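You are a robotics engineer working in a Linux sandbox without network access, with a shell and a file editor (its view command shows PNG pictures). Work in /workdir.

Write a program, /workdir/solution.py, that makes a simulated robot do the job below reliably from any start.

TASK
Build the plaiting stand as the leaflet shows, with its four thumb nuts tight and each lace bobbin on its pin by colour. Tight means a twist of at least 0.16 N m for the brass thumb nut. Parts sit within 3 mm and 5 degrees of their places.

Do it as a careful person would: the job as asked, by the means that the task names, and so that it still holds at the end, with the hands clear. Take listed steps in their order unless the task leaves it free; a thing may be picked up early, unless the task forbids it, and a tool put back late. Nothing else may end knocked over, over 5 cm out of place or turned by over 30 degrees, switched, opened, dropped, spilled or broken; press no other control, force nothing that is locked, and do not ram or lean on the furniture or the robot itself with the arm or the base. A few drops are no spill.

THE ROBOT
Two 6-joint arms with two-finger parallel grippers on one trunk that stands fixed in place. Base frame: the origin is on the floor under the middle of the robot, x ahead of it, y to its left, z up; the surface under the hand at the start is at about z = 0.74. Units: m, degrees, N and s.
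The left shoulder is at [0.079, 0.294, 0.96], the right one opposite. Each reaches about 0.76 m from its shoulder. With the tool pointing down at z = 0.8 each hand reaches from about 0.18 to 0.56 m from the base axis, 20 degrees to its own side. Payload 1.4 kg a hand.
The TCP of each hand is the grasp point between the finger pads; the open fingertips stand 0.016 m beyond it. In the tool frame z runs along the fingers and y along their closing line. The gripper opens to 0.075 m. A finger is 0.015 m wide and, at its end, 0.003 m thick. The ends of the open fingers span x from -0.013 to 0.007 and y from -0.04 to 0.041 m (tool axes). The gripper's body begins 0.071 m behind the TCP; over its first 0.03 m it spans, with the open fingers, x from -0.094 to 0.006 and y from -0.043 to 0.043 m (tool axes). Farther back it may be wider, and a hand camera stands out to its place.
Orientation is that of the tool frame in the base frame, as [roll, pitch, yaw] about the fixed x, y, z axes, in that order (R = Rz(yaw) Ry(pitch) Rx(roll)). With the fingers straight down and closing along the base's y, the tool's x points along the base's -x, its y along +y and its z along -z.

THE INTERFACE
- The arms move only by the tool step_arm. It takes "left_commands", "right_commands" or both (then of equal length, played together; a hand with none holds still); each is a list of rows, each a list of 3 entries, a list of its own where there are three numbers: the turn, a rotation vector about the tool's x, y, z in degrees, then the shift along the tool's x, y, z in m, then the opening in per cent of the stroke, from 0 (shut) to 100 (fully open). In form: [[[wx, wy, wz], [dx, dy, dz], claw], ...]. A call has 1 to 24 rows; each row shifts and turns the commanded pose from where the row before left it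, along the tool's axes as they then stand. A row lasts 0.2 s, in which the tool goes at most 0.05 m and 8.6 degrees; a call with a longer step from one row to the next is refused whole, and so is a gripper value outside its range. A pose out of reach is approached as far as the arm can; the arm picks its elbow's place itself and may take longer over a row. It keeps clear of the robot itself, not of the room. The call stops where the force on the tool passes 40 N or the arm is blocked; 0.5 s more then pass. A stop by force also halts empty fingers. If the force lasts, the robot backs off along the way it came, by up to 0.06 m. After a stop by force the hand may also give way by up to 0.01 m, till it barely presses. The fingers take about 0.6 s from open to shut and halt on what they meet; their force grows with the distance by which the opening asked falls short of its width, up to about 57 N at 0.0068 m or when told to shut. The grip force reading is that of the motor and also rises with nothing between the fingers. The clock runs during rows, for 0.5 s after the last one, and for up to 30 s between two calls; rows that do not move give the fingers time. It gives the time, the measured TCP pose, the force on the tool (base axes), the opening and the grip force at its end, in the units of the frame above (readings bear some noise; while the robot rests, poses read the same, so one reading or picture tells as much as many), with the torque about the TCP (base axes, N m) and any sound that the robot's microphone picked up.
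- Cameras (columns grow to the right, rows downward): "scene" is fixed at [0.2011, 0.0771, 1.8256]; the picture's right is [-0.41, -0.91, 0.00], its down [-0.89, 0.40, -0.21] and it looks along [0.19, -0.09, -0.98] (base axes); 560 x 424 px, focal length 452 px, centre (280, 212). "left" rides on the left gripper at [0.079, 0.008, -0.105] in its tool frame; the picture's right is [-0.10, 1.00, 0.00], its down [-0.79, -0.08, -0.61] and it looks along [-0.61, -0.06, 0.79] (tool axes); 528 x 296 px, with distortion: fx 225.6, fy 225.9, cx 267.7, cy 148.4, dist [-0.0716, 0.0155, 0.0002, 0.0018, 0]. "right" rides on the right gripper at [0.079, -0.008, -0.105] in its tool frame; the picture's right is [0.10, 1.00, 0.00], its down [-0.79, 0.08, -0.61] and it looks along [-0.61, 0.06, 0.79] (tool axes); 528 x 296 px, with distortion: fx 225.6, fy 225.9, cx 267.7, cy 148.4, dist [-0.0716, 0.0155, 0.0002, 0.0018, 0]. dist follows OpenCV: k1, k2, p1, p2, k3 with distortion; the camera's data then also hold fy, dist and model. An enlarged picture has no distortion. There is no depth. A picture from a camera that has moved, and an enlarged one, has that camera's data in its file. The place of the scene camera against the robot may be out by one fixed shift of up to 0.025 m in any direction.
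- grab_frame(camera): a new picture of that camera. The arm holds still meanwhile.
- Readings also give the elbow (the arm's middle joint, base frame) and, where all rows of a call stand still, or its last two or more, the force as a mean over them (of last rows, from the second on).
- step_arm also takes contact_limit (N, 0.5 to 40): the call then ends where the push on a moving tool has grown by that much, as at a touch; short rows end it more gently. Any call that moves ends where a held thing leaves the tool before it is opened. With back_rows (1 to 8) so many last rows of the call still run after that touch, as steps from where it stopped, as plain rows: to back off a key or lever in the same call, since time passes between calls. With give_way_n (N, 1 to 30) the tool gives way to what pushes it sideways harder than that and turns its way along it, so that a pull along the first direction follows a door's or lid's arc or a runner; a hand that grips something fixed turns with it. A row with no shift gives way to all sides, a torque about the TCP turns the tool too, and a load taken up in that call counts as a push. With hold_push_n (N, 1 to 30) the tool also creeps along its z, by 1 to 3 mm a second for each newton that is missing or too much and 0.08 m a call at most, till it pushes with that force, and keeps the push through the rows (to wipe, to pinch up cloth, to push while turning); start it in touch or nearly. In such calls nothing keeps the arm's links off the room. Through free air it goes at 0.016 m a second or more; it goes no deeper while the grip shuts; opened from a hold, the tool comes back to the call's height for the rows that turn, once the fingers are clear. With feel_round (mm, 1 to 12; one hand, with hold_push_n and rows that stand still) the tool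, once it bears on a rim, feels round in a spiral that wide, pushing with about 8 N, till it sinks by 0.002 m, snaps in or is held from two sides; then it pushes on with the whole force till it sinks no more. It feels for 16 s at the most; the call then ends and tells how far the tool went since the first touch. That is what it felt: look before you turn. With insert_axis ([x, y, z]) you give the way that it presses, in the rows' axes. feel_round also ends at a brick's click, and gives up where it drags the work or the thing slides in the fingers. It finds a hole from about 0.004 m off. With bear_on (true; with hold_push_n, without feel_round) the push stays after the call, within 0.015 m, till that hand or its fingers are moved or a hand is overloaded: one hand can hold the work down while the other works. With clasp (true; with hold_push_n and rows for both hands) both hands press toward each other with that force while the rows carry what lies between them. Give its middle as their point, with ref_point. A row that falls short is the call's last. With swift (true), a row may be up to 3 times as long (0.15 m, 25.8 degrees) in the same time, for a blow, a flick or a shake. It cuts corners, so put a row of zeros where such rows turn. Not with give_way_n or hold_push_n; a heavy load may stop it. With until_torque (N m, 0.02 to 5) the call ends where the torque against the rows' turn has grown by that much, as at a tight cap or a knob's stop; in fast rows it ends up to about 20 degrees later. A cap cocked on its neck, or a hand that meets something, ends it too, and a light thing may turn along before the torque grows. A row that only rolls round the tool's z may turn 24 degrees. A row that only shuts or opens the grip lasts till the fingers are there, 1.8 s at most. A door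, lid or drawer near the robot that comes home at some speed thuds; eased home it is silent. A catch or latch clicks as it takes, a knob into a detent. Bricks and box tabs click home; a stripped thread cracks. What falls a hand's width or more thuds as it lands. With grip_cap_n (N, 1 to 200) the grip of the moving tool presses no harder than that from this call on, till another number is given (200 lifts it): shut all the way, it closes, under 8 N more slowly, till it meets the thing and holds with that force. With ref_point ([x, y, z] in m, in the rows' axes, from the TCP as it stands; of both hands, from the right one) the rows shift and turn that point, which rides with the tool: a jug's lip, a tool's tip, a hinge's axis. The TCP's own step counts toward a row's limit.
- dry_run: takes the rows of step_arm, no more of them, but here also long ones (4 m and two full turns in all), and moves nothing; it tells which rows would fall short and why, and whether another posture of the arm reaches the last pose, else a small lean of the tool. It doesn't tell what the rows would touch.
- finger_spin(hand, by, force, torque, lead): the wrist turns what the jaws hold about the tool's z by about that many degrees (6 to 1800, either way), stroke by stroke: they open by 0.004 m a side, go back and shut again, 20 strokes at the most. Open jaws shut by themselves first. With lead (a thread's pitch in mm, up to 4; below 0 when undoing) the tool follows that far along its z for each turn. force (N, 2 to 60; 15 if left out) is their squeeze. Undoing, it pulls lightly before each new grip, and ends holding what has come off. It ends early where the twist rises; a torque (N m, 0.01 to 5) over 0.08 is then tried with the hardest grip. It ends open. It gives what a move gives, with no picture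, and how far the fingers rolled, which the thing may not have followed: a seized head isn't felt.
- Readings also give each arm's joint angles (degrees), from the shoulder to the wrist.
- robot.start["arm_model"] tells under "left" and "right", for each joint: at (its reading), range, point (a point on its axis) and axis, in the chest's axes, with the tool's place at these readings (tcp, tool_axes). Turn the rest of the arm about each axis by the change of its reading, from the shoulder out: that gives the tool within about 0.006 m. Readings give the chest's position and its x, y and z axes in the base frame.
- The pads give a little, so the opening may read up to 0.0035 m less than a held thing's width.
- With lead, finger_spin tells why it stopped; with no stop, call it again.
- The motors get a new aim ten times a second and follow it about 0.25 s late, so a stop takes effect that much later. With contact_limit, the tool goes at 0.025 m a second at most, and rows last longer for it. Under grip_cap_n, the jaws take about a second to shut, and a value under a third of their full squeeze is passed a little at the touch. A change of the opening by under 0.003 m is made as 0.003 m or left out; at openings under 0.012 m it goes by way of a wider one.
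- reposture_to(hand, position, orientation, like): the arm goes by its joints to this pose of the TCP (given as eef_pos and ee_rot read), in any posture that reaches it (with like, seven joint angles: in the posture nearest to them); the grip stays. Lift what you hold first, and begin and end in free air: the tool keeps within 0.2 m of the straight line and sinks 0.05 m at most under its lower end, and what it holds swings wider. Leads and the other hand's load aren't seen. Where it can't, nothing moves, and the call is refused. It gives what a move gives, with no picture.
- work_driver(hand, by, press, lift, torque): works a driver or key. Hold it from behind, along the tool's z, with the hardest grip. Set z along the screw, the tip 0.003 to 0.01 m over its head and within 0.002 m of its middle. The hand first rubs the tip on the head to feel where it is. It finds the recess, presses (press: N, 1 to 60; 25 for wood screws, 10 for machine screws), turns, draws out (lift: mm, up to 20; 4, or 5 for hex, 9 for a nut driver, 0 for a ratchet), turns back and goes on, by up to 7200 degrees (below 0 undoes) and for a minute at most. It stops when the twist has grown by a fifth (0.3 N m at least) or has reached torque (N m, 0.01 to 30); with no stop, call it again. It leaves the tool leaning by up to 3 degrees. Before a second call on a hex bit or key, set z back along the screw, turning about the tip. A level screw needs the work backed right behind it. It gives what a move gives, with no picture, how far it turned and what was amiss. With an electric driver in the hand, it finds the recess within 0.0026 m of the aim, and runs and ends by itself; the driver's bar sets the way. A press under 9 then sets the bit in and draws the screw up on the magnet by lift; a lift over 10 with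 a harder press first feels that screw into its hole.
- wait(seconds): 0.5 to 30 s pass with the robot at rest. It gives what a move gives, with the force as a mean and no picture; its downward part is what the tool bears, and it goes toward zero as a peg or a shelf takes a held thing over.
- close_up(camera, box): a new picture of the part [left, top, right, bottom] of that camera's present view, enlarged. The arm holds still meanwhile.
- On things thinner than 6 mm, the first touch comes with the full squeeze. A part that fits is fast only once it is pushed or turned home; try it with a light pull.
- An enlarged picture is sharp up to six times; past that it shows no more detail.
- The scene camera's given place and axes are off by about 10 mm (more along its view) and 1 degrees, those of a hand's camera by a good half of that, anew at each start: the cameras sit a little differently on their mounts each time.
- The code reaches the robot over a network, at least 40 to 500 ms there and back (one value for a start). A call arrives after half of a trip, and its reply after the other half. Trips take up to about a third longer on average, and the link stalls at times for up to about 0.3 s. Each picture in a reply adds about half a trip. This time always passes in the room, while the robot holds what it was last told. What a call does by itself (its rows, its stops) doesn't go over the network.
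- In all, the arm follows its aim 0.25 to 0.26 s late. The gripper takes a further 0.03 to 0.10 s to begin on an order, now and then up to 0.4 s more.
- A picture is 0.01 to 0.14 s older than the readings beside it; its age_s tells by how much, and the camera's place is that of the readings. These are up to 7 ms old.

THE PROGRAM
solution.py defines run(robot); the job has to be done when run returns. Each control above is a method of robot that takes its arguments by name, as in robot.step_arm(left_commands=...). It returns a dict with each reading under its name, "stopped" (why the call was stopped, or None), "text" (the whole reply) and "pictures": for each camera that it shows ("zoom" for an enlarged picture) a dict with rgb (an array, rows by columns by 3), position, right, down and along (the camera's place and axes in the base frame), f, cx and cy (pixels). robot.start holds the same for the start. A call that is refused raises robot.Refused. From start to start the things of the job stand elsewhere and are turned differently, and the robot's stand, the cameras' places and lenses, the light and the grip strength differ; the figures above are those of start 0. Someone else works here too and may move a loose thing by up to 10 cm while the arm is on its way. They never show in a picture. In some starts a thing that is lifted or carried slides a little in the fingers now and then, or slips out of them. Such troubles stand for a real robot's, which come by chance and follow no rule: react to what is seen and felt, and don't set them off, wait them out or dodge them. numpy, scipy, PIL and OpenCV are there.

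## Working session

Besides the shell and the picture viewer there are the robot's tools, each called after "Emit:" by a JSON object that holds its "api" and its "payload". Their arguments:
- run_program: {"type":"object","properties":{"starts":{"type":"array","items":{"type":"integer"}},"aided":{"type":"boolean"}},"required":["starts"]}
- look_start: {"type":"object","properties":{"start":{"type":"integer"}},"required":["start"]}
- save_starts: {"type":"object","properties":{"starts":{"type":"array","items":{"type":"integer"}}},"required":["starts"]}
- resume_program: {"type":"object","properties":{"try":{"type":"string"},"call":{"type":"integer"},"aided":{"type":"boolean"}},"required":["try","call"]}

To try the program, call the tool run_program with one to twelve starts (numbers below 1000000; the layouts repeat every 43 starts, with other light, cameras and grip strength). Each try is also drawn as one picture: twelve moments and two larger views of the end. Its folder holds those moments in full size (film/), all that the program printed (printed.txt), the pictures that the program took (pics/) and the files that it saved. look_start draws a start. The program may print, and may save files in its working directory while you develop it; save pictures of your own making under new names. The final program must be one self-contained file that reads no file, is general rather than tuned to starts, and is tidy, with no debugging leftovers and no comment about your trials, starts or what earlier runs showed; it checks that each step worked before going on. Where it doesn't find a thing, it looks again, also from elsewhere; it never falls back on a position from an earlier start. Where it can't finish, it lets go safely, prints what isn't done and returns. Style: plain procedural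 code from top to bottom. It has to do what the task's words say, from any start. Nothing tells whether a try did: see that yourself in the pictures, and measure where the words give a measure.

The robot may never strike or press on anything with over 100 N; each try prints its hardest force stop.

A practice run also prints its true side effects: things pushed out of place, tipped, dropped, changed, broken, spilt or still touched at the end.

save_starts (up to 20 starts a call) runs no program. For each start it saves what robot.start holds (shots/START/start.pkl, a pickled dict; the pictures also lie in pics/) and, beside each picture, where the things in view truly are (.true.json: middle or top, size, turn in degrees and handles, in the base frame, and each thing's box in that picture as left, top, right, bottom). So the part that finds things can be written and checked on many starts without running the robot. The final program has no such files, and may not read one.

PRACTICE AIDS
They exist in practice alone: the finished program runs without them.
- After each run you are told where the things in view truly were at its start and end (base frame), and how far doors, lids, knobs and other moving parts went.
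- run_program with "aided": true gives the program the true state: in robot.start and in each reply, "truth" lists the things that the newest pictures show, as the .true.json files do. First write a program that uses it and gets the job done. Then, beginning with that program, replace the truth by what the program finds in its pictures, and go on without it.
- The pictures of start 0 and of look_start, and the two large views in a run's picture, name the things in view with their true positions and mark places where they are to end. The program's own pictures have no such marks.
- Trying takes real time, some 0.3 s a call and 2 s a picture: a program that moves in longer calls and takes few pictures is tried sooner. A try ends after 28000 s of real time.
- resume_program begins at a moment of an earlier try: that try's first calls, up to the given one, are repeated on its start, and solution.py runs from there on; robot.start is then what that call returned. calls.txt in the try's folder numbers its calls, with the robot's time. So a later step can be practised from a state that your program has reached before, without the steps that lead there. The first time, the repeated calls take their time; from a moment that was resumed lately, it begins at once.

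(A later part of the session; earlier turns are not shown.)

Emit:
{"api": "run_program", "payload": {"starts": [51,46,20,21,22,23,24,25,26,27,28,29]}}

```text
start 51: the program ran to its end; ended at 2391 s after 1048 calls; force stops 0; side effects: none; picture: runs/042_start51/film.png
truly, at the start (base frame, m): plaiting stand foot middle [0.495, 0.115, 0.784], turned -90.0 degrees; brass counterweight middle [0.288, -0.009, 0.76], turned -143.0 degrees; brass counterweight middle [0.366, -0.011, 0.76], turned 171.0 degrees; stand leg middle [0.58, -0.03, 0.823], turned -90.0 degrees; stand leg middle [0.58, -0.082, 0.823], turned -90.0 degrees; stand leg middle [0.58, -0.134, 0.823], turned -90.0 degrees; stand leg middle [0.58, -0.186, 0.823], turned -90.0 degrees; round stand top middle [0.52, 0.345, 0.784], turned -90.0 degrees; white lace guide middle [0.299, 0.188, 0.764], turned 86.0 degrees; red lace bobbin middle [0.45, -0.079, 0.771], turned 110.0 degrees; red lace bobbin middle [0.495, -0.134, 0.771], turned -90.0 degrees; black lace bobbin middle [0.495, -0.02, 0.771], turned -90.0 degrees; black lace bobbin middle [0.438, -0.271, 0.757], turned 82.0 degrees; teal lace bobbin middle [0.538, -0.16, 0.771], turned 20.0 degrees; teal lace bobbin middle [0.436, -0.017, 0.771], turned -15.0 degrees; orange lace bobbin middle [0.425, -0.134, 0.771], turned -90.0 degrees
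truly, at the end (base frame, m): plaiting stand foot middle [0.495, 0.115, 0.784], turned -90.0 degrees; brass counterweight middle [0.495, 0.114, 0.791], turned -113.0 degrees; brass counterweight middle [0.495, 0.114, 0.803], turned -174.0 degrees; stand leg middle [0.529, 0.149, 0.839], turned -92.0 degrees; stand leg middle [0.461, 0.149, 0.839], turned -93.0 degrees; stand leg middle [0.461, 0.081, 0.839], turned -92.0 degrees; stand leg middle [0.529, 0.081, 0.839], turned 0.0 degrees; round stand top middle [0.495, 0.116, 0.901], turned -90.0 degrees; white lace guide middle [0.495, 0.115, 0.897], turned 119.0 degrees; red lace bobbin middle [0.428, 0.089, 0.916], turned 124.0 degrees; red lace bobbin middle [0.428, 0.144, 0.916], turned -61.0 degrees; black lace bobbin middle [0.466, 0.049, 0.916], turned -76.0 degrees; black lace bobbin middle [0.522, 0.049, 0.916], turned 110.0 degrees; teal lace bobbin middle [0.562, 0.143, 0.916], turned 57.0 degrees; teal lace bobbin middle [0.561, 0.087, 0.916], turned -17.0 degrees; orange lace bobbin middle [0.523, 0.182, 0.916], turned -47.0 degrees
Trying again: the nut does not go onto its seat
Trying again: the nut is not well between the fingers
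The stand is built.

start 46: the program ran to its end; ended at 2096 s after 850 calls; force stops 0; side effects: none; picture: runs/042_start46/film.png
truly, at the start (base frame, m): plaiting stand foot middle [0.382, 0.074, 0.784], turned 77.0 degrees; brass counterweight middle [0.21, 0.154, 0.76], turned 85.0 degrees; brass counterweight middle [0.195, -0.097, 0.76], turned -154.0 degrees; stand leg middle [0.48, -0.089, 0.823], turned -89.0 degrees; stand leg middle [0.48, -0.141, 0.823], turned -89.0 degrees; stand leg middle [0.481, -0.193, 0.823], turned -89.0 degrees; stand leg middle [0.482, -0.245, 0.823], turned -89.0 degrees; round stand top middle [0.414, 0.285, 0.784], turned -89.0 degrees; white lace guide middle [0.198, 0.085, 0.764], turned -90.0 degrees; red lace bobbin middle [0.32, -0.154, 0.771], turned 152.0 degrees; red lace bobbin middle [0.42, -0.202, 0.771], turned 148.0 degrees; black lace bobbin middle [0.403, -0.071, 0.771], turned -40.0 degrees; black lace bobbin middle [0.354, -0.274, 0.771], turned 3.0 degrees; teal lace bobbin middle [0.416, -0.349, 0.752], turned -1.0 degrees; teal lace bobbin middle [0.322, -0.054, 0.771], turned 11.0 degrees; orange lace bobbin middle [0.342, -0.197, 0.771], turned 4.0 degrees
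truly, at the end (base frame, m): plaiting stand foot middle [0.382, 0.074, 0.784], turned 76.0 degrees; brass counterweight middle [0.382, 0.074, 0.791], turned 146.0 degrees; brass counterweight middle [0.382, 0.073, 0.803], turned 132.0 degrees; stand leg middle [0.424, 0.098, 0.839], turned -106.0 degrees; stand leg middle [0.358, 0.115, 0.839], turned -15.0 degrees; stand leg middle [0.341, 0.049, 0.839], turned -16.0 degrees; stand leg middle [0.407, 0.032, 0.839], turned -16.0 degrees; round stand top middle [0.382, 0.073, 0.901], turned -104.0 degrees; white lace guide middle [0.383, 0.073, 0.897], turned -105.0 degrees; red lace bobbin middle [0.44, 0.03, 0.916], turned -177.0 degrees; red lace bobbin middle [0.454, 0.084, 0.916], turned 179.0 degrees; black lace bobbin middle [0.425, 0.131, 0.916], turned -68.0 degrees; black lace bobbin middle [0.372, 0.144, 0.916], turned 63.0 degrees; teal lace bobbin middle [0.325, 0.116, 0.916], turned -103.0 degrees; teal lace bobbin middle [0.311, 0.063, 0.916], turned -5.0 degrees; orange lace bobbin middle [0.393, 0.002, 0.916], turned 34.0 degrees
The stand is built.

start 20: the program ran to its end; ended at 2414 s after 1049 calls; force stops 0; side effects: none; picture: runs/042_start20/film.png
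truly, at the start (base frame, m): plaiting stand foot middle [0.495, 0.165, 0.784], turned -90.0 degrees; brass counterweight middle [0.341, 0.098, 0.76], turned -87.0 degrees; brass counterweight middle [0.307, 0.286, 0.76], turned -82.0 degrees; stand leg middle [0.58, 0.02, 0.823], turned -90.0 degrees; stand leg middle [0.58, -0.032, 0.823], turned -90.0 degrees; stand leg middle [0.58, -0.084, 0.823], turned -90.0 degrees; stand leg middle [0.58, -0.136, 0.823], turned -90.0 degrees; round stand top middle [0.52, 0.395, 0.784], turned -90.0 degrees; white lace guide middle [0.318, 0.411, 0.764], turned 33.0 degrees; red lace bobbin middle [0.455, -0.039, 0.771], turned 6.0 degrees; red lace bobbin middle [0.523, -0.095, 0.771], turned -170.0 degrees; black lace bobbin middle [0.485, 0.04, 0.771], turned 75.0 degrees; black lace bobbin middle [0.416, -0.227, 0.752], turned 176.0 degrees; teal lace bobbin middle [0.535, -0.144, 0.771], turned -155.0 degrees; teal lace bobbin middle [0.421, 0.062, 0.771], turned 22.0 degrees; orange lace bobbin middle [0.425, -0.084, 0.771], turned -90.0 degrees
truly, at the end (base frame, m): plaiting stand foot middle [0.495, 0.166, 0.784], turned -90.0 degrees; brass counterweight middle [0.495, 0.165, 0.803], turned -42.0 degrees; brass counterweight middle [0.495, 0.165, 0.791], turned -91.0 degrees; stand leg middle [0.529, 0.132, 0.839], turned -91.0 degrees; stand leg middle [0.529, 0.199, 0.839], turned -92.0 degrees; stand leg middle [0.461, 0.2, 0.839], turned -93.0 degrees; stand leg middle [0.461, 0.132, 0.839], turned -92.0 degrees; round stand top middle [0.495, 0.166, 0.901], turned -90.0 degrees; white lace guide middle [0.495, 0.166, 0.897], turned 18.0 degrees; red lace bobbin middle [0.429, 0.138, 0.916], turned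 18.0 degrees; red lace bobbin middle [0.429, 0.193, 0.916], turned -141.0 degrees; black lace bobbin middle [0.524, 0.1, 0.916], turned 75.0 degrees; black lace bobbin middle [0.468, 0.1, 0.916], turned 43.0 degrees; teal lace bobbin middle [0.562, 0.139, 0.916], turned -124.0 degrees; teal lace bobbin middle [0.562, 0.194, 0.916], turned -45.0 degrees; orange lace bobbin middle [0.522, 0.233, 0.916], turned -60.0 degrees
Trying again: the leg does not go onto its seat
The stand is built.

start 21: the program ran to its end; ended at 1269 s after 717 calls; force stops 0; side effects: none; picture: runs/042_start21/film.png
truly, at the start (base frame, m): plaiting stand foot middle [0.545, -0.035, 0.784], turned -90.0 degrees; brass counterweight middle [0.527, 0.088, 0.76], turned -127.0 degrees; brass counterweight middle [0.342, -0.087, 0.76], turned -60.0 degrees; stand leg middle [0.63, -0.18, 0.823], turned -90.0 degrees; stand leg middle [0.63, -0.232, 0.823], turned -90.0 degrees; stand leg middle [0.63, -0.284, 0.823], turned -90.0 degrees; stand leg middle [0.63, -0.336, 0.823], turned -90.0 degrees; round stand top middle [0.57, 0.195, 0.784], turned -90.0 degrees; white lace guide middle [0.372, 0.147, 0.764], turned 0.0 degrees; red lace bobbin middle [0.502, -0.225, 0.771], turned 42.0 degrees; red lace bobbin middle [0.583, -0.296, 0.771], turned -20.0 degrees; black lace bobbin middle [0.545, -0.17, 0.771], turned -90.0 degrees; black lace bobbin middle [0.501, -0.435, 0.757], turned -82.0 degrees; teal lace bobbin middle [0.583, -0.424, 0.752], turned 19.0 degrees; teal lace bobbin middle [0.475, -0.17, 0.771], turned -90.0 degrees; orange lace bobbin middle [0.517, -0.358, 0.771], turned -128.0 degrees
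truly, at the end (base frame, m): plaiting stand foot middle [0.546, -0.035, 0.784], turned -90.0 degrees; brass counterweight middle [0.546, -0.035, 0.803], turned -67.0 degrees; brass counterweight middle [0.546, -0.035, 0.791], turned -75.0 degrees; stand leg middle [0.53, -0.061, 0.813], turned -111.0 degrees; stand leg middle [0.64, 0.083, 0.763], turned 77.0 degrees; stand leg middle [0.58, -0.07, 0.84], turned -89.0 degrees; stand leg middle [0.663, -0.077, 0.806], turned 170.0 degrees; round stand top middle [0.737, -0.118, 0.811], turned -95.0 degrees; white lace guide middle [0.372, 0.147, 0.764], turned 0.0 degrees; red lace bobbin middle [0.502, -0.225, 0.771], turned 42.0 degrees; red lace bobbin middle [0.583, -0.296, 0.771], turned -20.0 degrees; black lace bobbin middle [0.545, -0.17, 0.771], turned -90.0 degrees; black lace bobbin middle [0.501, -0.435, 0.757], turned -82.0 degrees; teal lace bobbin middle [0.583, -0.424, 0.752], turned 19.0 degrees; teal lace bobbin middle [0.475, -0.17, 0.771], turned -90.0 degrees; orange lace bobbin middle [0.517, -0.358, 0.771], turned -128.0 degrees
Trying again: the fingers do not get round the weight
Trying again: the leg does not go onto its seat
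Trying again: the top does not go onto its seat
Trying again: the left hand did not get through
Trying again: the left hand did not get through
Trying again: the stand is not where it was
Trying again: the stand is not where it was
Trying again: the stand is not where it was
Trying again: the right hand did not get through
Trying again: the right hand did not get through
Trying again: the right hand did not get through
Trying again: the right hand did not get through
Trying again: the right hand did not get through
Trying again: the right hand did not get through
Trying again: the right hand did not get through
Trying again: the right hand did not get through
Trying again: the right hand did not get through
Trying again: the right hand did not get through
Trying again: the right hand did not get through
Trying again: the right hand did not get through
Trying again: the right hand did not get through
Trying again: the right hand did not get through
Trying again: the right hand did not get through
Trying again: the right hand did not get through
Trying again: the right hand did not get through
Stopped: a nut could not be fitted
Not done: nut, nut, nut, nut, guide, teal bobbin, orange bobbin, orange bobbin, red bobbin, red bobbin, black bobbin, black bobbin, teal bobbin
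While withdrawing: the right hand did not get through

start 22: the program ran to its end; ended at 2255 s after 1058 calls; force stops 0; side effects: none; picture: runs/042_start22/film.png
truly, at the start (base frame, m): plaiting stand foot middle [0.395, 0.115, 0.784], turned -90.0 degrees; brass counterweight middle [0.214, 0.099, 0.76], turned 167.0 degrees; brass counterweight middle [0.258, 0.235, 0.76], turned -36.0 degrees; stand leg middle [0.48, -0.03, 0.823], turned -90.0 degrees; stand leg middle [0.48, -0.082, 0.823], turned -90.0 degrees; stand leg middle [0.48, -0.134, 0.823], turned -90.0 degrees; stand leg middle [0.48, -0.186, 0.823], turned -90.0 degrees; round stand top middle [0.42, 0.345, 0.784], turned -90.0 degrees; white lace guide middle [0.223, 0.316, 0.764], turned -101.0 degrees; red lace bobbin middle [0.325, -0.077, 0.771], turned -90.0 degrees; red lace bobbin middle [0.437, -0.13, 0.771], turned -105.0 degrees; black lace bobbin middle [0.403, -0.049, 0.771], turned 68.0 degrees; black lace bobbin middle [0.318, -0.219, 0.771], turned 23.0 degrees; teal lace bobbin middle [0.437, -0.282, 0.757], turned 101.0 degrees; teal lace bobbin middle [0.328, -0.033, 0.771], turned 165.0 degrees; orange lace bobbin middle [0.343, -0.147, 0.771], turned 142.0 degrees
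truly, at the end (base frame, m): plaiting stand foot middle [0.395, 0.115, 0.784], turned -90.0 degrees; brass counterweight middle [0.395, 0.114, 0.803], turned 136.0 degrees; brass counterweight middle [0.394, 0.115, 0.791], turned -51.0 degrees; stand leg middle [0.429, 0.081, 0.839], turned -90.0 degrees; stand leg middle [0.429, 0.148, 0.839], turned -91.0 degrees; stand leg middle [0.361, 0.149, 0.839], turned -93.0 degrees; stand leg middle [0.36, 0.081, 0.839], turned -3.0 degrees; round stand top middle [0.394, 0.115, 0.901], turned -91.0 degrees; white lace guide middle [0.394, 0.115, 0.897], turned -12.0 degrees; red lace bobbin middle [0.327, 0.088, 0.916], turned -61.0 degrees; red lace bobbin middle [0.328, 0.143, 0.916], turned -91.0 degrees; black lace bobbin middle [0.42, 0.048, 0.916], turned 51.0 degrees; black lace bobbin middle [0.366, 0.049, 0.916], turned 52.0 degrees; teal lace bobbin middle [0.461, 0.142, 0.916], turned 145.0 degrees; teal lace bobbin middle [0.46, 0.087, 0.916], turned -166.0 degrees; orange lace bobbin middle [0.367, 0.182, 0.916], turned -174.0 degrees
The stand is built.

start 23: the program ran to its end; ended at 2271 s after 952 calls; force stops 0; side effects: none; picture: runs/042_start23/film.png
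truly, at the start (base frame, m): plaiting stand foot middle [0.545, 0.165, 0.784], turned -90.0 degrees; brass counterweight middle [0.436, 0.045, 0.76], turned 31.0 degrees; brass counterweight middle [0.341, -0.012, 0.76], turned 23.0 degrees; stand leg middle [0.63, 0.02, 0.823], turned -90.0 degrees; stand leg middle [0.63, -0.032, 0.823], turned -90.0 degrees; stand leg middle [0.63, -0.084, 0.823], turned -90.0 degrees; stand leg middle [0.63, -0.136, 0.823], turned -90.0 degrees; round stand top middle [0.57, 0.395, 0.784], turned -90.0 degrees; white lace guide middle [0.366, 0.241, 0.764], turned 153.0 degrees; red lace bobbin middle [0.475, -0.027, 0.771], turned -90.0 degrees; red lace bobbin middle [0.59, -0.087, 0.771], turned 58.0 degrees; black lace bobbin middle [0.545, 0.03, 0.771], turned -90.0 degrees; black lace bobbin middle [0.506, -0.18, 0.771], turned -93.0 degrees; teal lace bobbin middle [0.56, -0.224, 0.752], turned 174.0 degrees; teal lace bobbin middle [0.503, 0.032, 0.771], turned 153.0 degrees; orange lace bobbin middle [0.523, -0.068, 0.771], turned -96.0 degrees
truly, at the end (base frame, m): plaiting stand foot middle [0.545, 0.164, 0.784], turned -90.0 degrees; brass counterweight middle [0.545, 0.164, 0.791], turned 46.0 degrees; brass counterweight middle [0.545, 0.164, 0.803], turned 53.0 degrees; stand leg middle [0.579, 0.13, 0.839], turned -90.0 degrees; stand leg middle [0.58, 0.198, 0.839], turned -92.0 degrees; stand leg middle [0.511, 0.199, 0.839], turned -93.0 degrees; stand leg middle [0.511, 0.131, 0.839], turned -92.0 degrees; round stand top middle [0.545, 0.166, 0.901], turned -91.0 degrees; white lace guide middle [0.544, 0.165, 0.897], turned 151.0 degrees; red lace bobbin middle [0.479, 0.138, 0.916], turned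 -76.0 degrees; red lace bobbin middle [0.479, 0.194, 0.916], turned 72.0 degrees; black lace bobbin middle [0.517, 0.099, 0.916], turned -105.0 degrees; black lace bobbin middle [0.572, 0.099, 0.916], turned -77.0 degrees; teal lace bobbin middle [0.612, 0.192, 0.916], turned -87.0 degrees; teal lace bobbin middle [0.611, 0.137, 0.916], turned 152.0 degrees; orange lace bobbin middle [0.573, 0.232, 0.916], turned -67.0 degrees
The stand is built.

start 24: the program ran to its end; ended at 1172 s after 660 calls; force stops 0; side effects: none; picture: runs/042_start24/film.png
truly, at the start (base frame, m): plaiting stand foot middle [0.544, 0.107, 0.784], turned -178.0 degrees; brass counterweight middle [0.355, 0.04, 0.76], turned -150.0 degrees; brass counterweight middle [0.38, -0.032, 0.76], turned 88.0 degrees; stand leg middle [0.63, -0.08, 0.823], turned -90.0 degrees; stand leg middle [0.63, -0.132, 0.823], turned -90.0 degrees; stand leg middle [0.63, -0.184, 0.823], turned -90.0 degrees; stand leg middle [0.63, -0.236, 0.823], turned -90.0 degrees; round stand top middle [0.57, 0.295, 0.784], turned -90.0 degrees; white lace guide middle [0.416, -0.105, 0.764], turned -79.0 degrees; red lace bobbin middle [0.475, -0.127, 0.771], turned -90.0 degrees; red lace bobbin middle [0.59, -0.169, 0.771], turned -2.0 degrees; black lace bobbin middle [0.546, -0.003, 0.771], turned -92.0 degrees; black lace bobbin middle [0.498, -0.322, 0.752], turned -7.0 degrees; teal lace bobbin middle [0.591, -0.251, 0.771], turned 78.0 degrees; teal lace bobbin middle [0.518, -0.069, 0.771], turned -89.0 degrees; orange lace bobbin middle [0.48, -0.171, 0.771], turned -9.0 degrees
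truly, at the end (base frame, m): plaiting stand foot middle [0.544, 0.107, 0.784], turned -178.0 degrees; brass counterweight middle [0.544, 0.107, 0.791], turned -133.0 degrees; brass counterweight middle [0.544, 0.107, 0.803], turned 105.0 degrees; stand leg middle [0.577, 0.142, 0.839], turned -88.0 degrees; stand leg middle [0.715, -0.123, 0.777], turned -89.0 degrees; stand leg middle [0.512, 0.072, 0.839], turned -88.0 degrees; stand leg middle [0.579, 0.074, 0.839], turned -88.0 degrees; round stand top middle [0.57, 0.295, 0.784], turned -90.0 degrees; white lace guide middle [0.416, -0.105, 0.764], turned -79.0 degrees; red lace bobbin middle [0.475, -0.127, 0.771], turned -90.0 degrees; red lace bobbin middle [0.59, -0.169, 0.771], turned -2.0 degrees; black lace bobbin middle [0.546, -0.003, 0.771], turned -92.0 degrees; black lace bobbin middle [0.498, -0.322, 0.752], turned -7.0 degrees; teal lace bobbin middle [0.591, -0.251, 0.771], turned 78.0 degrees; teal lace bobbin middle [0.518, -0.069, 0.771], turned -89.0 degrees; orange lace bobbin middle [0.48, -0.171, 0.771], turned -9.0 degrees
Trying again: the leg does not go onto its seat
Trying again: the leg is not well between the fingers
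Trying again: the leg is not well between the fingers
Trying again: the leg is not well between the fingers
Trying again: the leg is not well between the fingers
Trying again: the leg is not well between the fingers
Trying again: the leg is not well between the fingers
Trying again: the leg is not well between the fingers
Trying again: the leg is not well between the fingers
Trying again: the leg is not well between the fingers
Trying again: the leg is not well between the fingers
Trying again: the leg is not well between the fingers
Trying again: the leg is not well between the fingers
Trying again: the leg is not well between the fingers
Trying again: the leg is not well between the fingers
Trying again: the leg is not well between the fingers
Trying again: the leg is not well between the fingers
Trying again: the leg is not well between the fingers
Trying again: a leg is not to be found
Stopped: a leg could not be fitted
Not done: leg, top, nut, nut, nut, nut, guide, teal bobbin, orange bobbin, orange bobbin, red bobbin, red bobbin, black bobbin, black bobbin, teal bobbin

start 25: the program ran to its end; ended at 2342 s after 915 calls; force stops 0; side effects: none; picture: runs/042_start25/film.png
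truly, at the start (base frame, m): plaiting stand foot middle [0.395, 0.015, 0.784], turned -90.0 degrees; brass counterweight middle [0.199, -0.123, 0.76], turned 57.0 degrees; brass counterweight middle [0.263, -0.149, 0.76], turned -16.0 degrees; stand leg middle [0.48, -0.13, 0.823], turned -90.0 degrees; stand leg middle [0.48, -0.182, 0.823], turned -90.0 degrees; stand leg middle [0.48, -0.234, 0.823], turned -90.0 degrees; stand leg middle [0.48, -0.286, 0.823], turned -90.0 degrees; round stand top middle [0.42, 0.245, 0.784], turned -90.0 degrees; white lace guide middle [0.236, 0.033, 0.764], turned -111.0 degrees; red lace bobbin middle [0.325, -0.177, 0.771], turned -90.0 degrees; red lace bobbin middle [0.374, -0.237, 0.771], turned -66.0 degrees; black lace bobbin middle [0.377, -0.091, 0.771], turned -3.0 degrees; black lace bobbin middle [0.356, -0.31, 0.771], turned 42.0 degrees; teal lace bobbin middle [0.428, -0.375, 0.757], turned 159.0 degrees; teal lace bobbin middle [0.331, -0.105, 0.771], turned 4.0 degrees; orange lace bobbin middle [0.308, -0.251, 0.771], turned 76.0 degrees
truly, at the end (base frame, m): plaiting stand foot middle [0.395, 0.015, 0.784], turned -90.0 degrees; brass counterweight middle [0.395, 0.015, 0.803], turned -138.0 degrees; brass counterweight middle [0.394, 0.015, 0.791], turned -31.0 degrees; stand leg middle [0.361, 0.049, 0.839], turned -3.0 degrees; stand leg middle [0.361, -0.019, 0.839], turned -92.0 degrees; stand leg middle [0.429, 0.049, 0.839], turned -93.0 degrees; stand leg middle [0.429, -0.019, 0.839], turned -91.0 degrees; round stand top middle [0.395, 0.015, 0.901], turned -90.0 degrees; white lace guide middle [0.395, 0.015, 0.897], turned -22.0 degrees; red lace bobbin middle [0.329, 0.043, 0.916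], turned -75.0 degrees; red lace bobbin middle [0.328, -0.012, 0.916], turned -37.0 degrees; black lace bobbin middle [0.367, -0.051, 0.916], turned -154.0 degrees; black lace bobbin middle [0.422, -0.052, 0.916], turned 72.0 degrees; teal lace bobbin middle [0.461, -0.013, 0.916], turned -157.0 degrees; teal lace bobbin middle [0.462, 0.042, 0.916], turned 4.0 degrees; orange lace bobbin middle [0.368, 0.081, 0.916], turned 90.0 degrees
Trying again: the right hand did not get through
The stand is built.

start 26: the program ran to its end; ended at 2406 s after 1100 calls; force stops 0; side effects: none; picture: runs/042_start26/film.png
truly, at the start (base frame, m): plaiting stand foot middle [0.497, 0.115, 0.784], turned -89.0 degrees; brass counterweight middle [0.352, 0.039, 0.76], turned -19.0 degrees; brass counterweight middle [0.296, -0.062, 0.76], turned 36.0 degrees; stand leg middle [0.584, -0.029, 0.823], turned -89.0 degrees; stand leg middle [0.585, -0.081, 0.823], turned -89.0 degrees; stand leg middle [0.586, -0.133, 0.823], turned -89.0 degrees; stand leg middle [0.587, -0.185, 0.823], turned -89.0 degrees; round stand top middle [0.518, 0.345, 0.784], turned -89.0 degrees; white lace guide middle [0.352, 0.206, 0.764], turned -151.0 degrees; red lace bobbin middle [0.43, -0.079, 0.771], turned -89.0 degrees; red lace bobbin middle [0.501, -0.134, 0.771], turned -89.0 degrees; black lace bobbin middle [0.499, -0.02, 0.771], turned -89.0 degrees; black lace bobbin middle [0.411, -0.182, 0.771], turned -49.0 degrees; teal lace bobbin middle [0.482, -0.261, 0.757], turned 46.0 degrees; teal lace bobbin middle [0.445, -0.015, 0.771], turned -37.0 degrees; orange lace bobbin middle [0.414, -0.131, 0.771], turned 69.0 degrees
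truly, at the end (base frame, m): plaiting stand foot middle [0.497, 0.114, 0.784], turned -89.0 degrees; brass counterweight middle [0.496, 0.114, 0.791], turned -2.0 degrees; brass counterweight middle [0.497, 0.114, 0.803], turned 67.0 degrees; stand leg middle [0.531, 0.149, 0.839], turned -91.0 degrees; stand leg middle [0.462, 0.148, 0.839], turned -92.0 degrees; stand leg middle [0.463, 0.08, 0.839], turned -91.0 degrees; stand leg middle [0.531, 0.081, 0.839], turned -89.0 degrees; round stand top middle [0.497, 0.114, 0.901], turned -90.0 degrees; white lace guide middle [0.496, 0.115, 0.897], turned -150.0 degrees; red lace bobbin middle [0.43, 0.087, 0.916], turned -73.0 degrees; red lace bobbin middle [0.431, 0.141, 0.916], turned -58.0 degrees; black lace bobbin middle [0.469, 0.048, 0.916], turned -101.0 degrees; black lace bobbin middle [0.524, 0.048, 0.916], turned -34.0 degrees; teal lace bobbin middle [0.563, 0.141, 0.916], turned 92.0 degrees; teal lace bobbin middle [0.563, 0.086, 0.916], turned -38.0 degrees; orange lace bobbin middle [0.524, 0.181, 0.916], turned 113.0 degrees
Trying again: the top does not go onto its seat
Trying again: the nut does not go onto its seat
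Trying again: the nut has left the fingers
Trying again: a thumb nut does not catch the thread
Trying again: the bobbin has left the fingers
Trying again: the bobbin has left the fingers
The stand is built.

start 27: the program ran to its end; ended at 2021 s after 872 calls; force stops 0; side effects: none; picture: runs/042_start27/film.png
truly, at the start (base frame, m): plaiting stand foot middle [0.445, 0.116, 0.784], turned -89.0 degrees; brass counterweight middle [0.243, 0.345, 0.76], turned -117.0 degrees; brass counterweight middle [0.246, 0.0, 0.76], turned 20.0 degrees; stand leg middle [0.532, -0.028, 0.823], turned -89.0 degrees; stand leg middle [0.532, -0.08, 0.823], turned -89.0 degrees; stand leg middle [0.533, -0.132, 0.823], turned -89.0 degrees; stand leg middle [0.534, -0.184, 0.823], turned -89.0 degrees; round stand top middle [0.468, 0.346, 0.784], turned -89.0 degrees; white lace guide middle [0.303, 0.122, 0.764], turned 134.0 degrees; red lace bobbin middle [0.377, -0.077, 0.771], turned -89.0 degrees; red lace bobbin middle [0.493, -0.109, 0.771], turned 144.0 degrees; black lace bobbin middle [0.447, -0.019, 0.771], turned -89.0 degrees; black lace bobbin middle [0.379, -0.191, 0.771], turned -89.0 degrees; teal lace bobbin middle [0.453, -0.158, 0.771], turned 157.0 degrees; teal lace bobbin middle [0.379, 0.0, 0.771], turned -148.0 degrees; orange lace bobbin middle [0.378, -0.134, 0.771], turned -89.0 degrees
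truly, at the end (base frame, m): plaiting stand foot middle [0.445, 0.115, 0.784], turned -90.0 degrees; brass counterweight middle [0.445, 0.116, 0.803], turned 154.0 degrees; brass counterweight middle [0.445, 0.115, 0.791], turned 53.0 degrees; stand leg middle [0.479, 0.082, 0.839], turned -90.0 degrees; stand leg middle [0.479, 0.15, 0.839], turned -92.0 degrees; stand leg middle [0.411, 0.149, 0.839], turned -92.0 degrees; stand leg middle [0.411, 0.081, 0.839], turned -1.0 degrees; round stand top middle [0.444, 0.116, 0.901], turned -89.0 degrees; white lace guide middle [0.444, 0.115, 0.897], turned -15.0 degrees; red lace bobbin middle [0.378, 0.088, 0.916], turned -73.0 degrees; red lace bobbin middle [0.378, 0.142, 0.916], turned 174.0 degrees; black lace bobbin middle [0.418, 0.049, 0.916], turned -120.0 degrees; black lace bobbin middle [0.473, 0.049, 0.916], turned -73.0 degrees; teal lace bobbin middle [0.511, 0.089, 0.916], turned -172.0 degrees; teal lace bobbin middle [0.511, 0.144, 0.916], turned -144.0 degrees; orange lace bobbin middle [0.471, 0.182, 0.916], turned -55.0 degrees
Trying again: the bobbin has left the fingers
The stand is built.

start 28: the program ran to its end; ended at 2544 s after 1061 calls; force stops 0; side effects: none; picture: runs/042_start28/film.png
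truly, at the start (base frame, m): plaiting stand foot middle [0.496, 0.032, 0.784], turned 2.0 degrees; brass counterweight middle [0.296, 0.032, 0.76], turned 34.0 degrees; brass counterweight middle [0.321, -0.098, 0.76], turned -106.0 degrees; stand leg middle [0.58, -0.08, 0.823], turned -90.0 degrees; stand leg middle [0.58, -0.132, 0.823], turned -90.0 degrees; stand leg middle [0.58, -0.184, 0.823], turned -90.0 degrees; stand leg middle [0.58, -0.236, 0.823], turned -90.0 degrees; round stand top middle [0.52, 0.295, 0.784], turned -90.0 degrees; white lace guide middle [0.315, 0.133, 0.764], turned -84.0 degrees; red lace bobbin middle [0.413, -0.127, 0.771], turned -140.0 degrees; red lace bobbin middle [0.487, -0.223, 0.771], turned -104.0 degrees; black lace bobbin middle [0.495, -0.07, 0.771], turned -90.0 degrees; black lace bobbin middle [0.438, -0.267, 0.771], turned 61.0 degrees; teal lace bobbin middle [0.524, -0.276, 0.771], turned -98.0 degrees; teal lace bobbin middle [0.437, -0.074, 0.771], turned -156.0 degrees; orange lace bobbin middle [0.437, -0.198, 0.771], turned 57.0 degrees
truly, at the end (base frame, m): plaiting stand foot middle [0.496, 0.032, 0.784], turned 1.0 degrees; brass counterweight middle [0.496, 0.032, 0.791], turned 50.0 degrees; brass counterweight middle [0.496, 0.032, 0.803], turned -74.0 degrees; stand leg middle [0.462, 0.065, 0.839], turned -89.0 degrees; stand leg middle [0.463, -0.003, 0.839], turned -90.0 degrees; stand leg middle [0.529, 0.067, 0.839], turned -90.0 degrees; stand leg middle [0.531, -0.001, 0.839], turned 1.0 degrees; round stand top middle [0.496, 0.032, 0.901], turned -89.0 degrees; white lace guide middle [0.496, 0.033, 0.897], turned -59.0 degrees; red lace bobbin middle [0.525, -0.034, 0.916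], turned -139.0 degrees; red lace bobbin middle [0.47, -0.035, 0.916], turned -89.0 degrees; black lace bobbin middle [0.563, 0.06, 0.916], turned -133.0 degrees; black lace bobbin middle [0.563, 0.006, 0.916], turned 94.0 degrees; teal lace bobbin middle [0.468, 0.098, 0.916], turned -52.0 degrees; teal lace bobbin middle [0.523, 0.099, 0.916], turned -139.0 degrees; orange lace bobbin middle [0.43, 0.003, 0.916], turned 85.0 degrees
Trying again: the leg does not go onto its seat
Trying again: the guide does not go onto its seat
The stand is built.

start 29: the program ran to its end; ended at 2007 s after 825 calls; force stops 0; side effects: none; picture: runs/042_start29/film.png
truly, at the start (base frame, m): plaiting stand foot middle [0.395, 0.015, 0.784], turned -90.0 degrees; brass counterweight middle [0.288, -0.033, 0.76], turned 180.0 degrees; brass counterweight middle [0.196, -0.082, 0.76], turned -146.0 degrees; stand leg middle [0.48, -0.13, 0.823], turned -90.0 degrees; stand leg middle [0.48, -0.182, 0.823], turned -90.0 degrees; stand leg middle [0.48, -0.234, 0.823], turned -90.0 degrees; stand leg middle [0.48, -0.286, 0.823], turned -90.0 degrees; round stand top middle [0.42, 0.245, 0.784], turned -90.0 degrees; white lace guide middle [0.24, 0.097, 0.764], turned -166.0 degrees; red lace bobbin middle [0.354, -0.189, 0.771], turned -3.0 degrees; red lace bobbin middle [0.419, -0.257, 0.771], turned -125.0 degrees; black lace bobbin middle [0.395, -0.12, 0.771], turned -90.0 degrees; black lace bobbin middle [0.305, -0.333, 0.771], turned -108.0 degrees; teal lace bobbin middle [0.431, -0.32, 0.771], turned 20.0 degrees; teal lace bobbin middle [0.356, -0.087, 0.771], turned 92.0 degrees; orange lace bobbin middle [0.354, -0.241, 0.771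], turned -165.0 degrees
truly, at the end (base frame, m): plaiting stand foot middle [0.448, 0.025, 0.784], turned -90.0 degrees; brass counterweight middle [0.448, 0.024, 0.791], turned -135.0 degrees; brass counterweight middle [0.448, 0.024, 0.803], turned -43.0 degrees; stand leg middle [0.414, 0.058, 0.839], turned -91.0 degrees; stand leg middle [0.414, -0.009, 0.839], turned -92.0 degrees; stand leg middle [0.482, 0.059, 0.839], turned -92.0 degrees; stand leg middle [0.482, -0.009, 0.839], turned -90.0 degrees; round stand top middle [0.447, 0.026, 0.901], turned -90.0 degrees; white lace guide middle [0.447, 0.026, 0.897], turned -91.0 degrees; red lace bobbin middle [0.381, 0.053, 0.916], turned 12.0 degrees; red lace bobbin middle [0.381, -0.002, 0.916], turned -98.0 degrees; black lace bobbin middle [0.475, -0.041, 0.916], turned -59.0 degrees; black lace bobbin middle [0.42, -0.041, 0.916], turned -45.0 degrees; teal lace bobbin middle [0.514, -0.002, 0.916], turned 51.0 degrees; teal lace bobbin middle [0.514, 0.053, 0.916], turned 108.0 degrees; orange lace bobbin middle [0.42, 0.092, 0.916], turned -135.0 degrees
Trying again: the stand is not where it was
The stand is built.
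```

```bash
cd /workdir/dev; python3 brief.py 042_start21 | cut -c1-220 | head -230
```

```text
weight[right 20] i0.89(-1.7,-0.0,-0.2) g-0.7 c36.1 |H99 a(-0.3,-0.5,-12) s8.9 s-0.5 P0.84(-0.1,-0.1,-0.0) =set_weight@107/164s
 weight[right 30] i0.89(0.1,0.0,-0.2) g5.3 TROUBLE THE FINGERS DO NOT GET ROUND THE WEIGHT =trouble@118/180s
 weight[left 30] i0.9(1.3,-1.8,0.4) g0.6 c36.6 |H135 a(0.7,0.2,-5.7) s3.6 s-0.3 P0.79(-0.0,-0.1,-0.0) =set_weight@143/230s
 leg[right 40] i0.89(2.9,1.4,-0.0) g0.4 c17.3 HOLD0.5(0.5,-0.1,0.3,0.0,0.1,-0.0) |H158 a(0.4,-0.3,-2.6) s10.7 a(1.5,-0.8,-2.5) a(0.9,-0.2,-2.5) a(0.3,-0.3,-2.6) a(1.5,-0.7,-2.4) a(1.0,0.9,-2.7) a(-0.6,-0.2,-2.8) a(-0.4,1
 leg[right 50] i0.93(4.7,-0.9,0.7) g-0.1 c17.3 STAND0.79/0.41(5.2,2.0,2.1,0.1,0.1,-0.1) HOLD0.33(0.1,-0.1,-0.1,0.1,0.0,-0.1) |H250 a(3.2,1.2,2.7) HOLD0.7(1.1,-0.3,-0.6,0.2,4.0,-0.3) a(-1.8,-1.0,-9.9) s3.7 P0.91(-0.1,0.0,
 leg[right 30] i0.81(1.3,-1.3,-2.4) g0.0 c17.0 HOLD0.75(1.6,-0.3,-0.2,0.1,4.1,-0.1) |H277 a(1.8,0.7,0.6) a(-1.1,0.4,-6.7) s3.9 s3.5 P0.81(-0.0,0.1,0.2) =set_leg@288/506s
 leg[right 30] i0.7(2.9,-0.1,-0.0) g-4.4 c17.0 |H307 a(0.7,0.4,-1.9) s11.0 a(0.5,-0.1,-2.9) a(0.4,-1.0,-2.2) a(-0.0,0.7,-2.3) a(-0.9,0.1,-2.2) a(2.4,0.1,-2.6) a(0.5,0.4,-2.0) a(1.0,-0.6,-1.9) a(1.8,0.6,-2.1) a(-1.5,-1.0,
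 leg[right 30] i0.66(-11,-2.2,0.1) g1.3 c17.3 HOLD0.27(-0.7,0.0,-0.1,0.1,-0.3,-0.0) |H390 a(1.0,-0.0,-0.1) HOLD0.36(-1.2,-0.1,-0.2,0.1,-0.3,-0.1) a(1.0,0.3,0.8) HOLD0.41(-0.1,-0.0,-0.0,0.1,-0.0,-0.0) a(0.5,1.4,1.2) HOLD0
 top[left 35] i0.8(-0.7,3.7,-0.1) g-0.1 c59.8 |H480 a(4.1,-1.4,-1.5) s21.2 a(2.3,-1.2,1.6) a(0.4,0.4,1.2) a(1.5,-1.1,1.3) a(-0.9,0.9,1.5) a(-3.4,2.4,0.6) s26.2 a(0.1,-0.5,1.5) a(-1.2,0.7,1.3) s26.8 a(-0.8,-0.0,1.6) s27.3
 TROUBLE THE LEFT HAND DID NOT GET THROUGH =trouble@540/950s
 TROUBLE THE LEFT HAND DID NOT GET THROUGH =trouble@546/963s
 top[left 35] i0.74(5.0,0.7,0.1) g-0.6 c60.0 |H567 a(3.2,-0.8,-0.5) a(1.8,-0.7,-0.9) a(-0.0,0.3,0.8) a(1.9,-0.1,1.0) a(-0.1,0.6,1.0) a(0.0,1.9,1.1) a(-0.4,2.3,1.6) a(-1.9,2.3,-7.3) s4.7 s2.6 s3.4 P0.71(-0.1,0.1,-0.1) =se
 nut[right 40] i0.88(-0.5,-1.5,-0.2) g-0.6 c18.4 |H610 a(2.3,1.4,-0.7) a(0.3,-1.0,0.4) a(-1.1,0.1,1.1) a(-1.7,-1.5,-3.6) P0.53(0.2,-0.2,0.1) =placed_nut@627/1106s
 strokes right 45 80 -15 STAND0.23/0.52(-1.2,0.1,0.3,0.0,-0.0,0.5) STAND0.24/0.52(0.6,-0.9,-2.2,-0.0,0.1,-0.8) SEEK STAND 0.36 [ 11.9  77.6   0.5  -0.    0.  -36.5] TROUBLE THE STAND IS NOT WHERE IT WAS =trouble@631/1114
 =placed_nut@632/1115s
 strokes right 45 80 -15 STAND0.22/0.53(2.9,-0.7,-0.8,-0.0,0.1,-0.4) STAND0.23/0.54(8.4,2.5,2.2,-0.0,0.1,-0.3) SEEK STAND 0.36 [ 15.3  90.2  -0.4  -0.    0.  -37.7] TROUBLE THE STAND IS NOT WHERE IT WAS =trouble@636/1120
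 =placed_nut@637/1121s
 strokes right 45 80 -15 STAND0.29/0.64(5.9,4.8,2.2,-0.0,0.1,-0.1) STAND0.51/0.64(11,3.4,2.8,0.0,0.1,0.2) . STAND0.08/0.5(1.5,1.5,-2.2,-0.0,-0.1,-0.1) STAND0.11/0.49(-0.4,-1.9,-3.9,-0.0,-0.1,-0.4) SEEK STAND 0.28 [-107.6
 =placed_nut@647/1144s
 strokes right 50 80 -15 TROUBLE THE RIGHT HAND DID NOT GET THROUGH =trouble@650/1149s
 =placed_nut@651/1151s
 strokes right 50 80 -15 TROUBLE THE RIGHT HAND DID NOT GET THROUGH =trouble@654/1156s
 =placed_nut@655/1158s
 strokes right 50 80 -15 TROUBLE THE RIGHT HAND DID NOT GET THROUGH =trouble@658/1164s
 =placed_nut@659/1165s
 strokes right 50 80 -15 TROUBLE THE RIGHT HAND DID NOT GET THROUGH =trouble@662/1171s
 =placed_nut@663/1172s
 strokes right 50 80 -15 TROUBLE THE RIGHT HAND DID NOT GET THROUGH =trouble@666/1178s
 =placed_nut@667/1179s
 strokes right 50 80 -15 TROUBLE THE RIGHT HAND DID NOT GET THROUGH =trouble@670/1185s
 =placed_nut@671/1186s
 strokes right 50 80 -15 TROUBLE THE RIGHT HAND DID NOT GET THROUGH =trouble@674/1191s
 =placed_nut@675/1193s
 strokes right 50 80 -15 TROUBLE THE RIGHT HAND DID NOT GET THROUGH =trouble@678/1199s
 =placed_nut@679/1200s
 strokes right 50 80 -15 TROUBLE THE RIGHT HAND DID NOT GET THROUGH =trouble@682/1206s
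 =placed_nut@683/1207s
 strokes right 50 80 -15 TROUBLE THE RIGHT HAND DID NOT GET THROUGH =trouble@686/1212s
 =placed_nut@687/1213s
 strokes right 50 80 -15 TROUBLE THE RIGHT HAND DID NOT GET THROUGH =trouble@690/1219s
 =placed_nut@691/1220s
 strokes right 50 80 -15 TROUBLE THE RIGHT HAND DID NOT GET THROUGH =trouble@694/1226s
 =placed_nut@695/1227s
 strokes right 50 80 -15 TROUBLE THE RIGHT HAND DID NOT GET THROUGH =trouble@698/1234s
 =placed_nut@699/1235s
 strokes right 50 80 -15 TROUBLE THE RIGHT HAND DID NOT GET THROUGH =trouble@702/1241s
 =placed_nut@703/1242s
 strokes right 50 80 -15 TROUBLE THE RIGHT HAND DID NOT GET THROUGH =trouble@706/1248s
 =placed_nut@707/1249s
 strokes right 50 80 -15 TROUBLE THE RIGHT HAND DID NOT GET THROUGH =trouble@710/1255s
 =placed_nut@711/1256s
 strokes right 50 80 -15 TROUBLE THE RIGHT HAND DID NOT GET THROUGH =trouble@714/1261s
```

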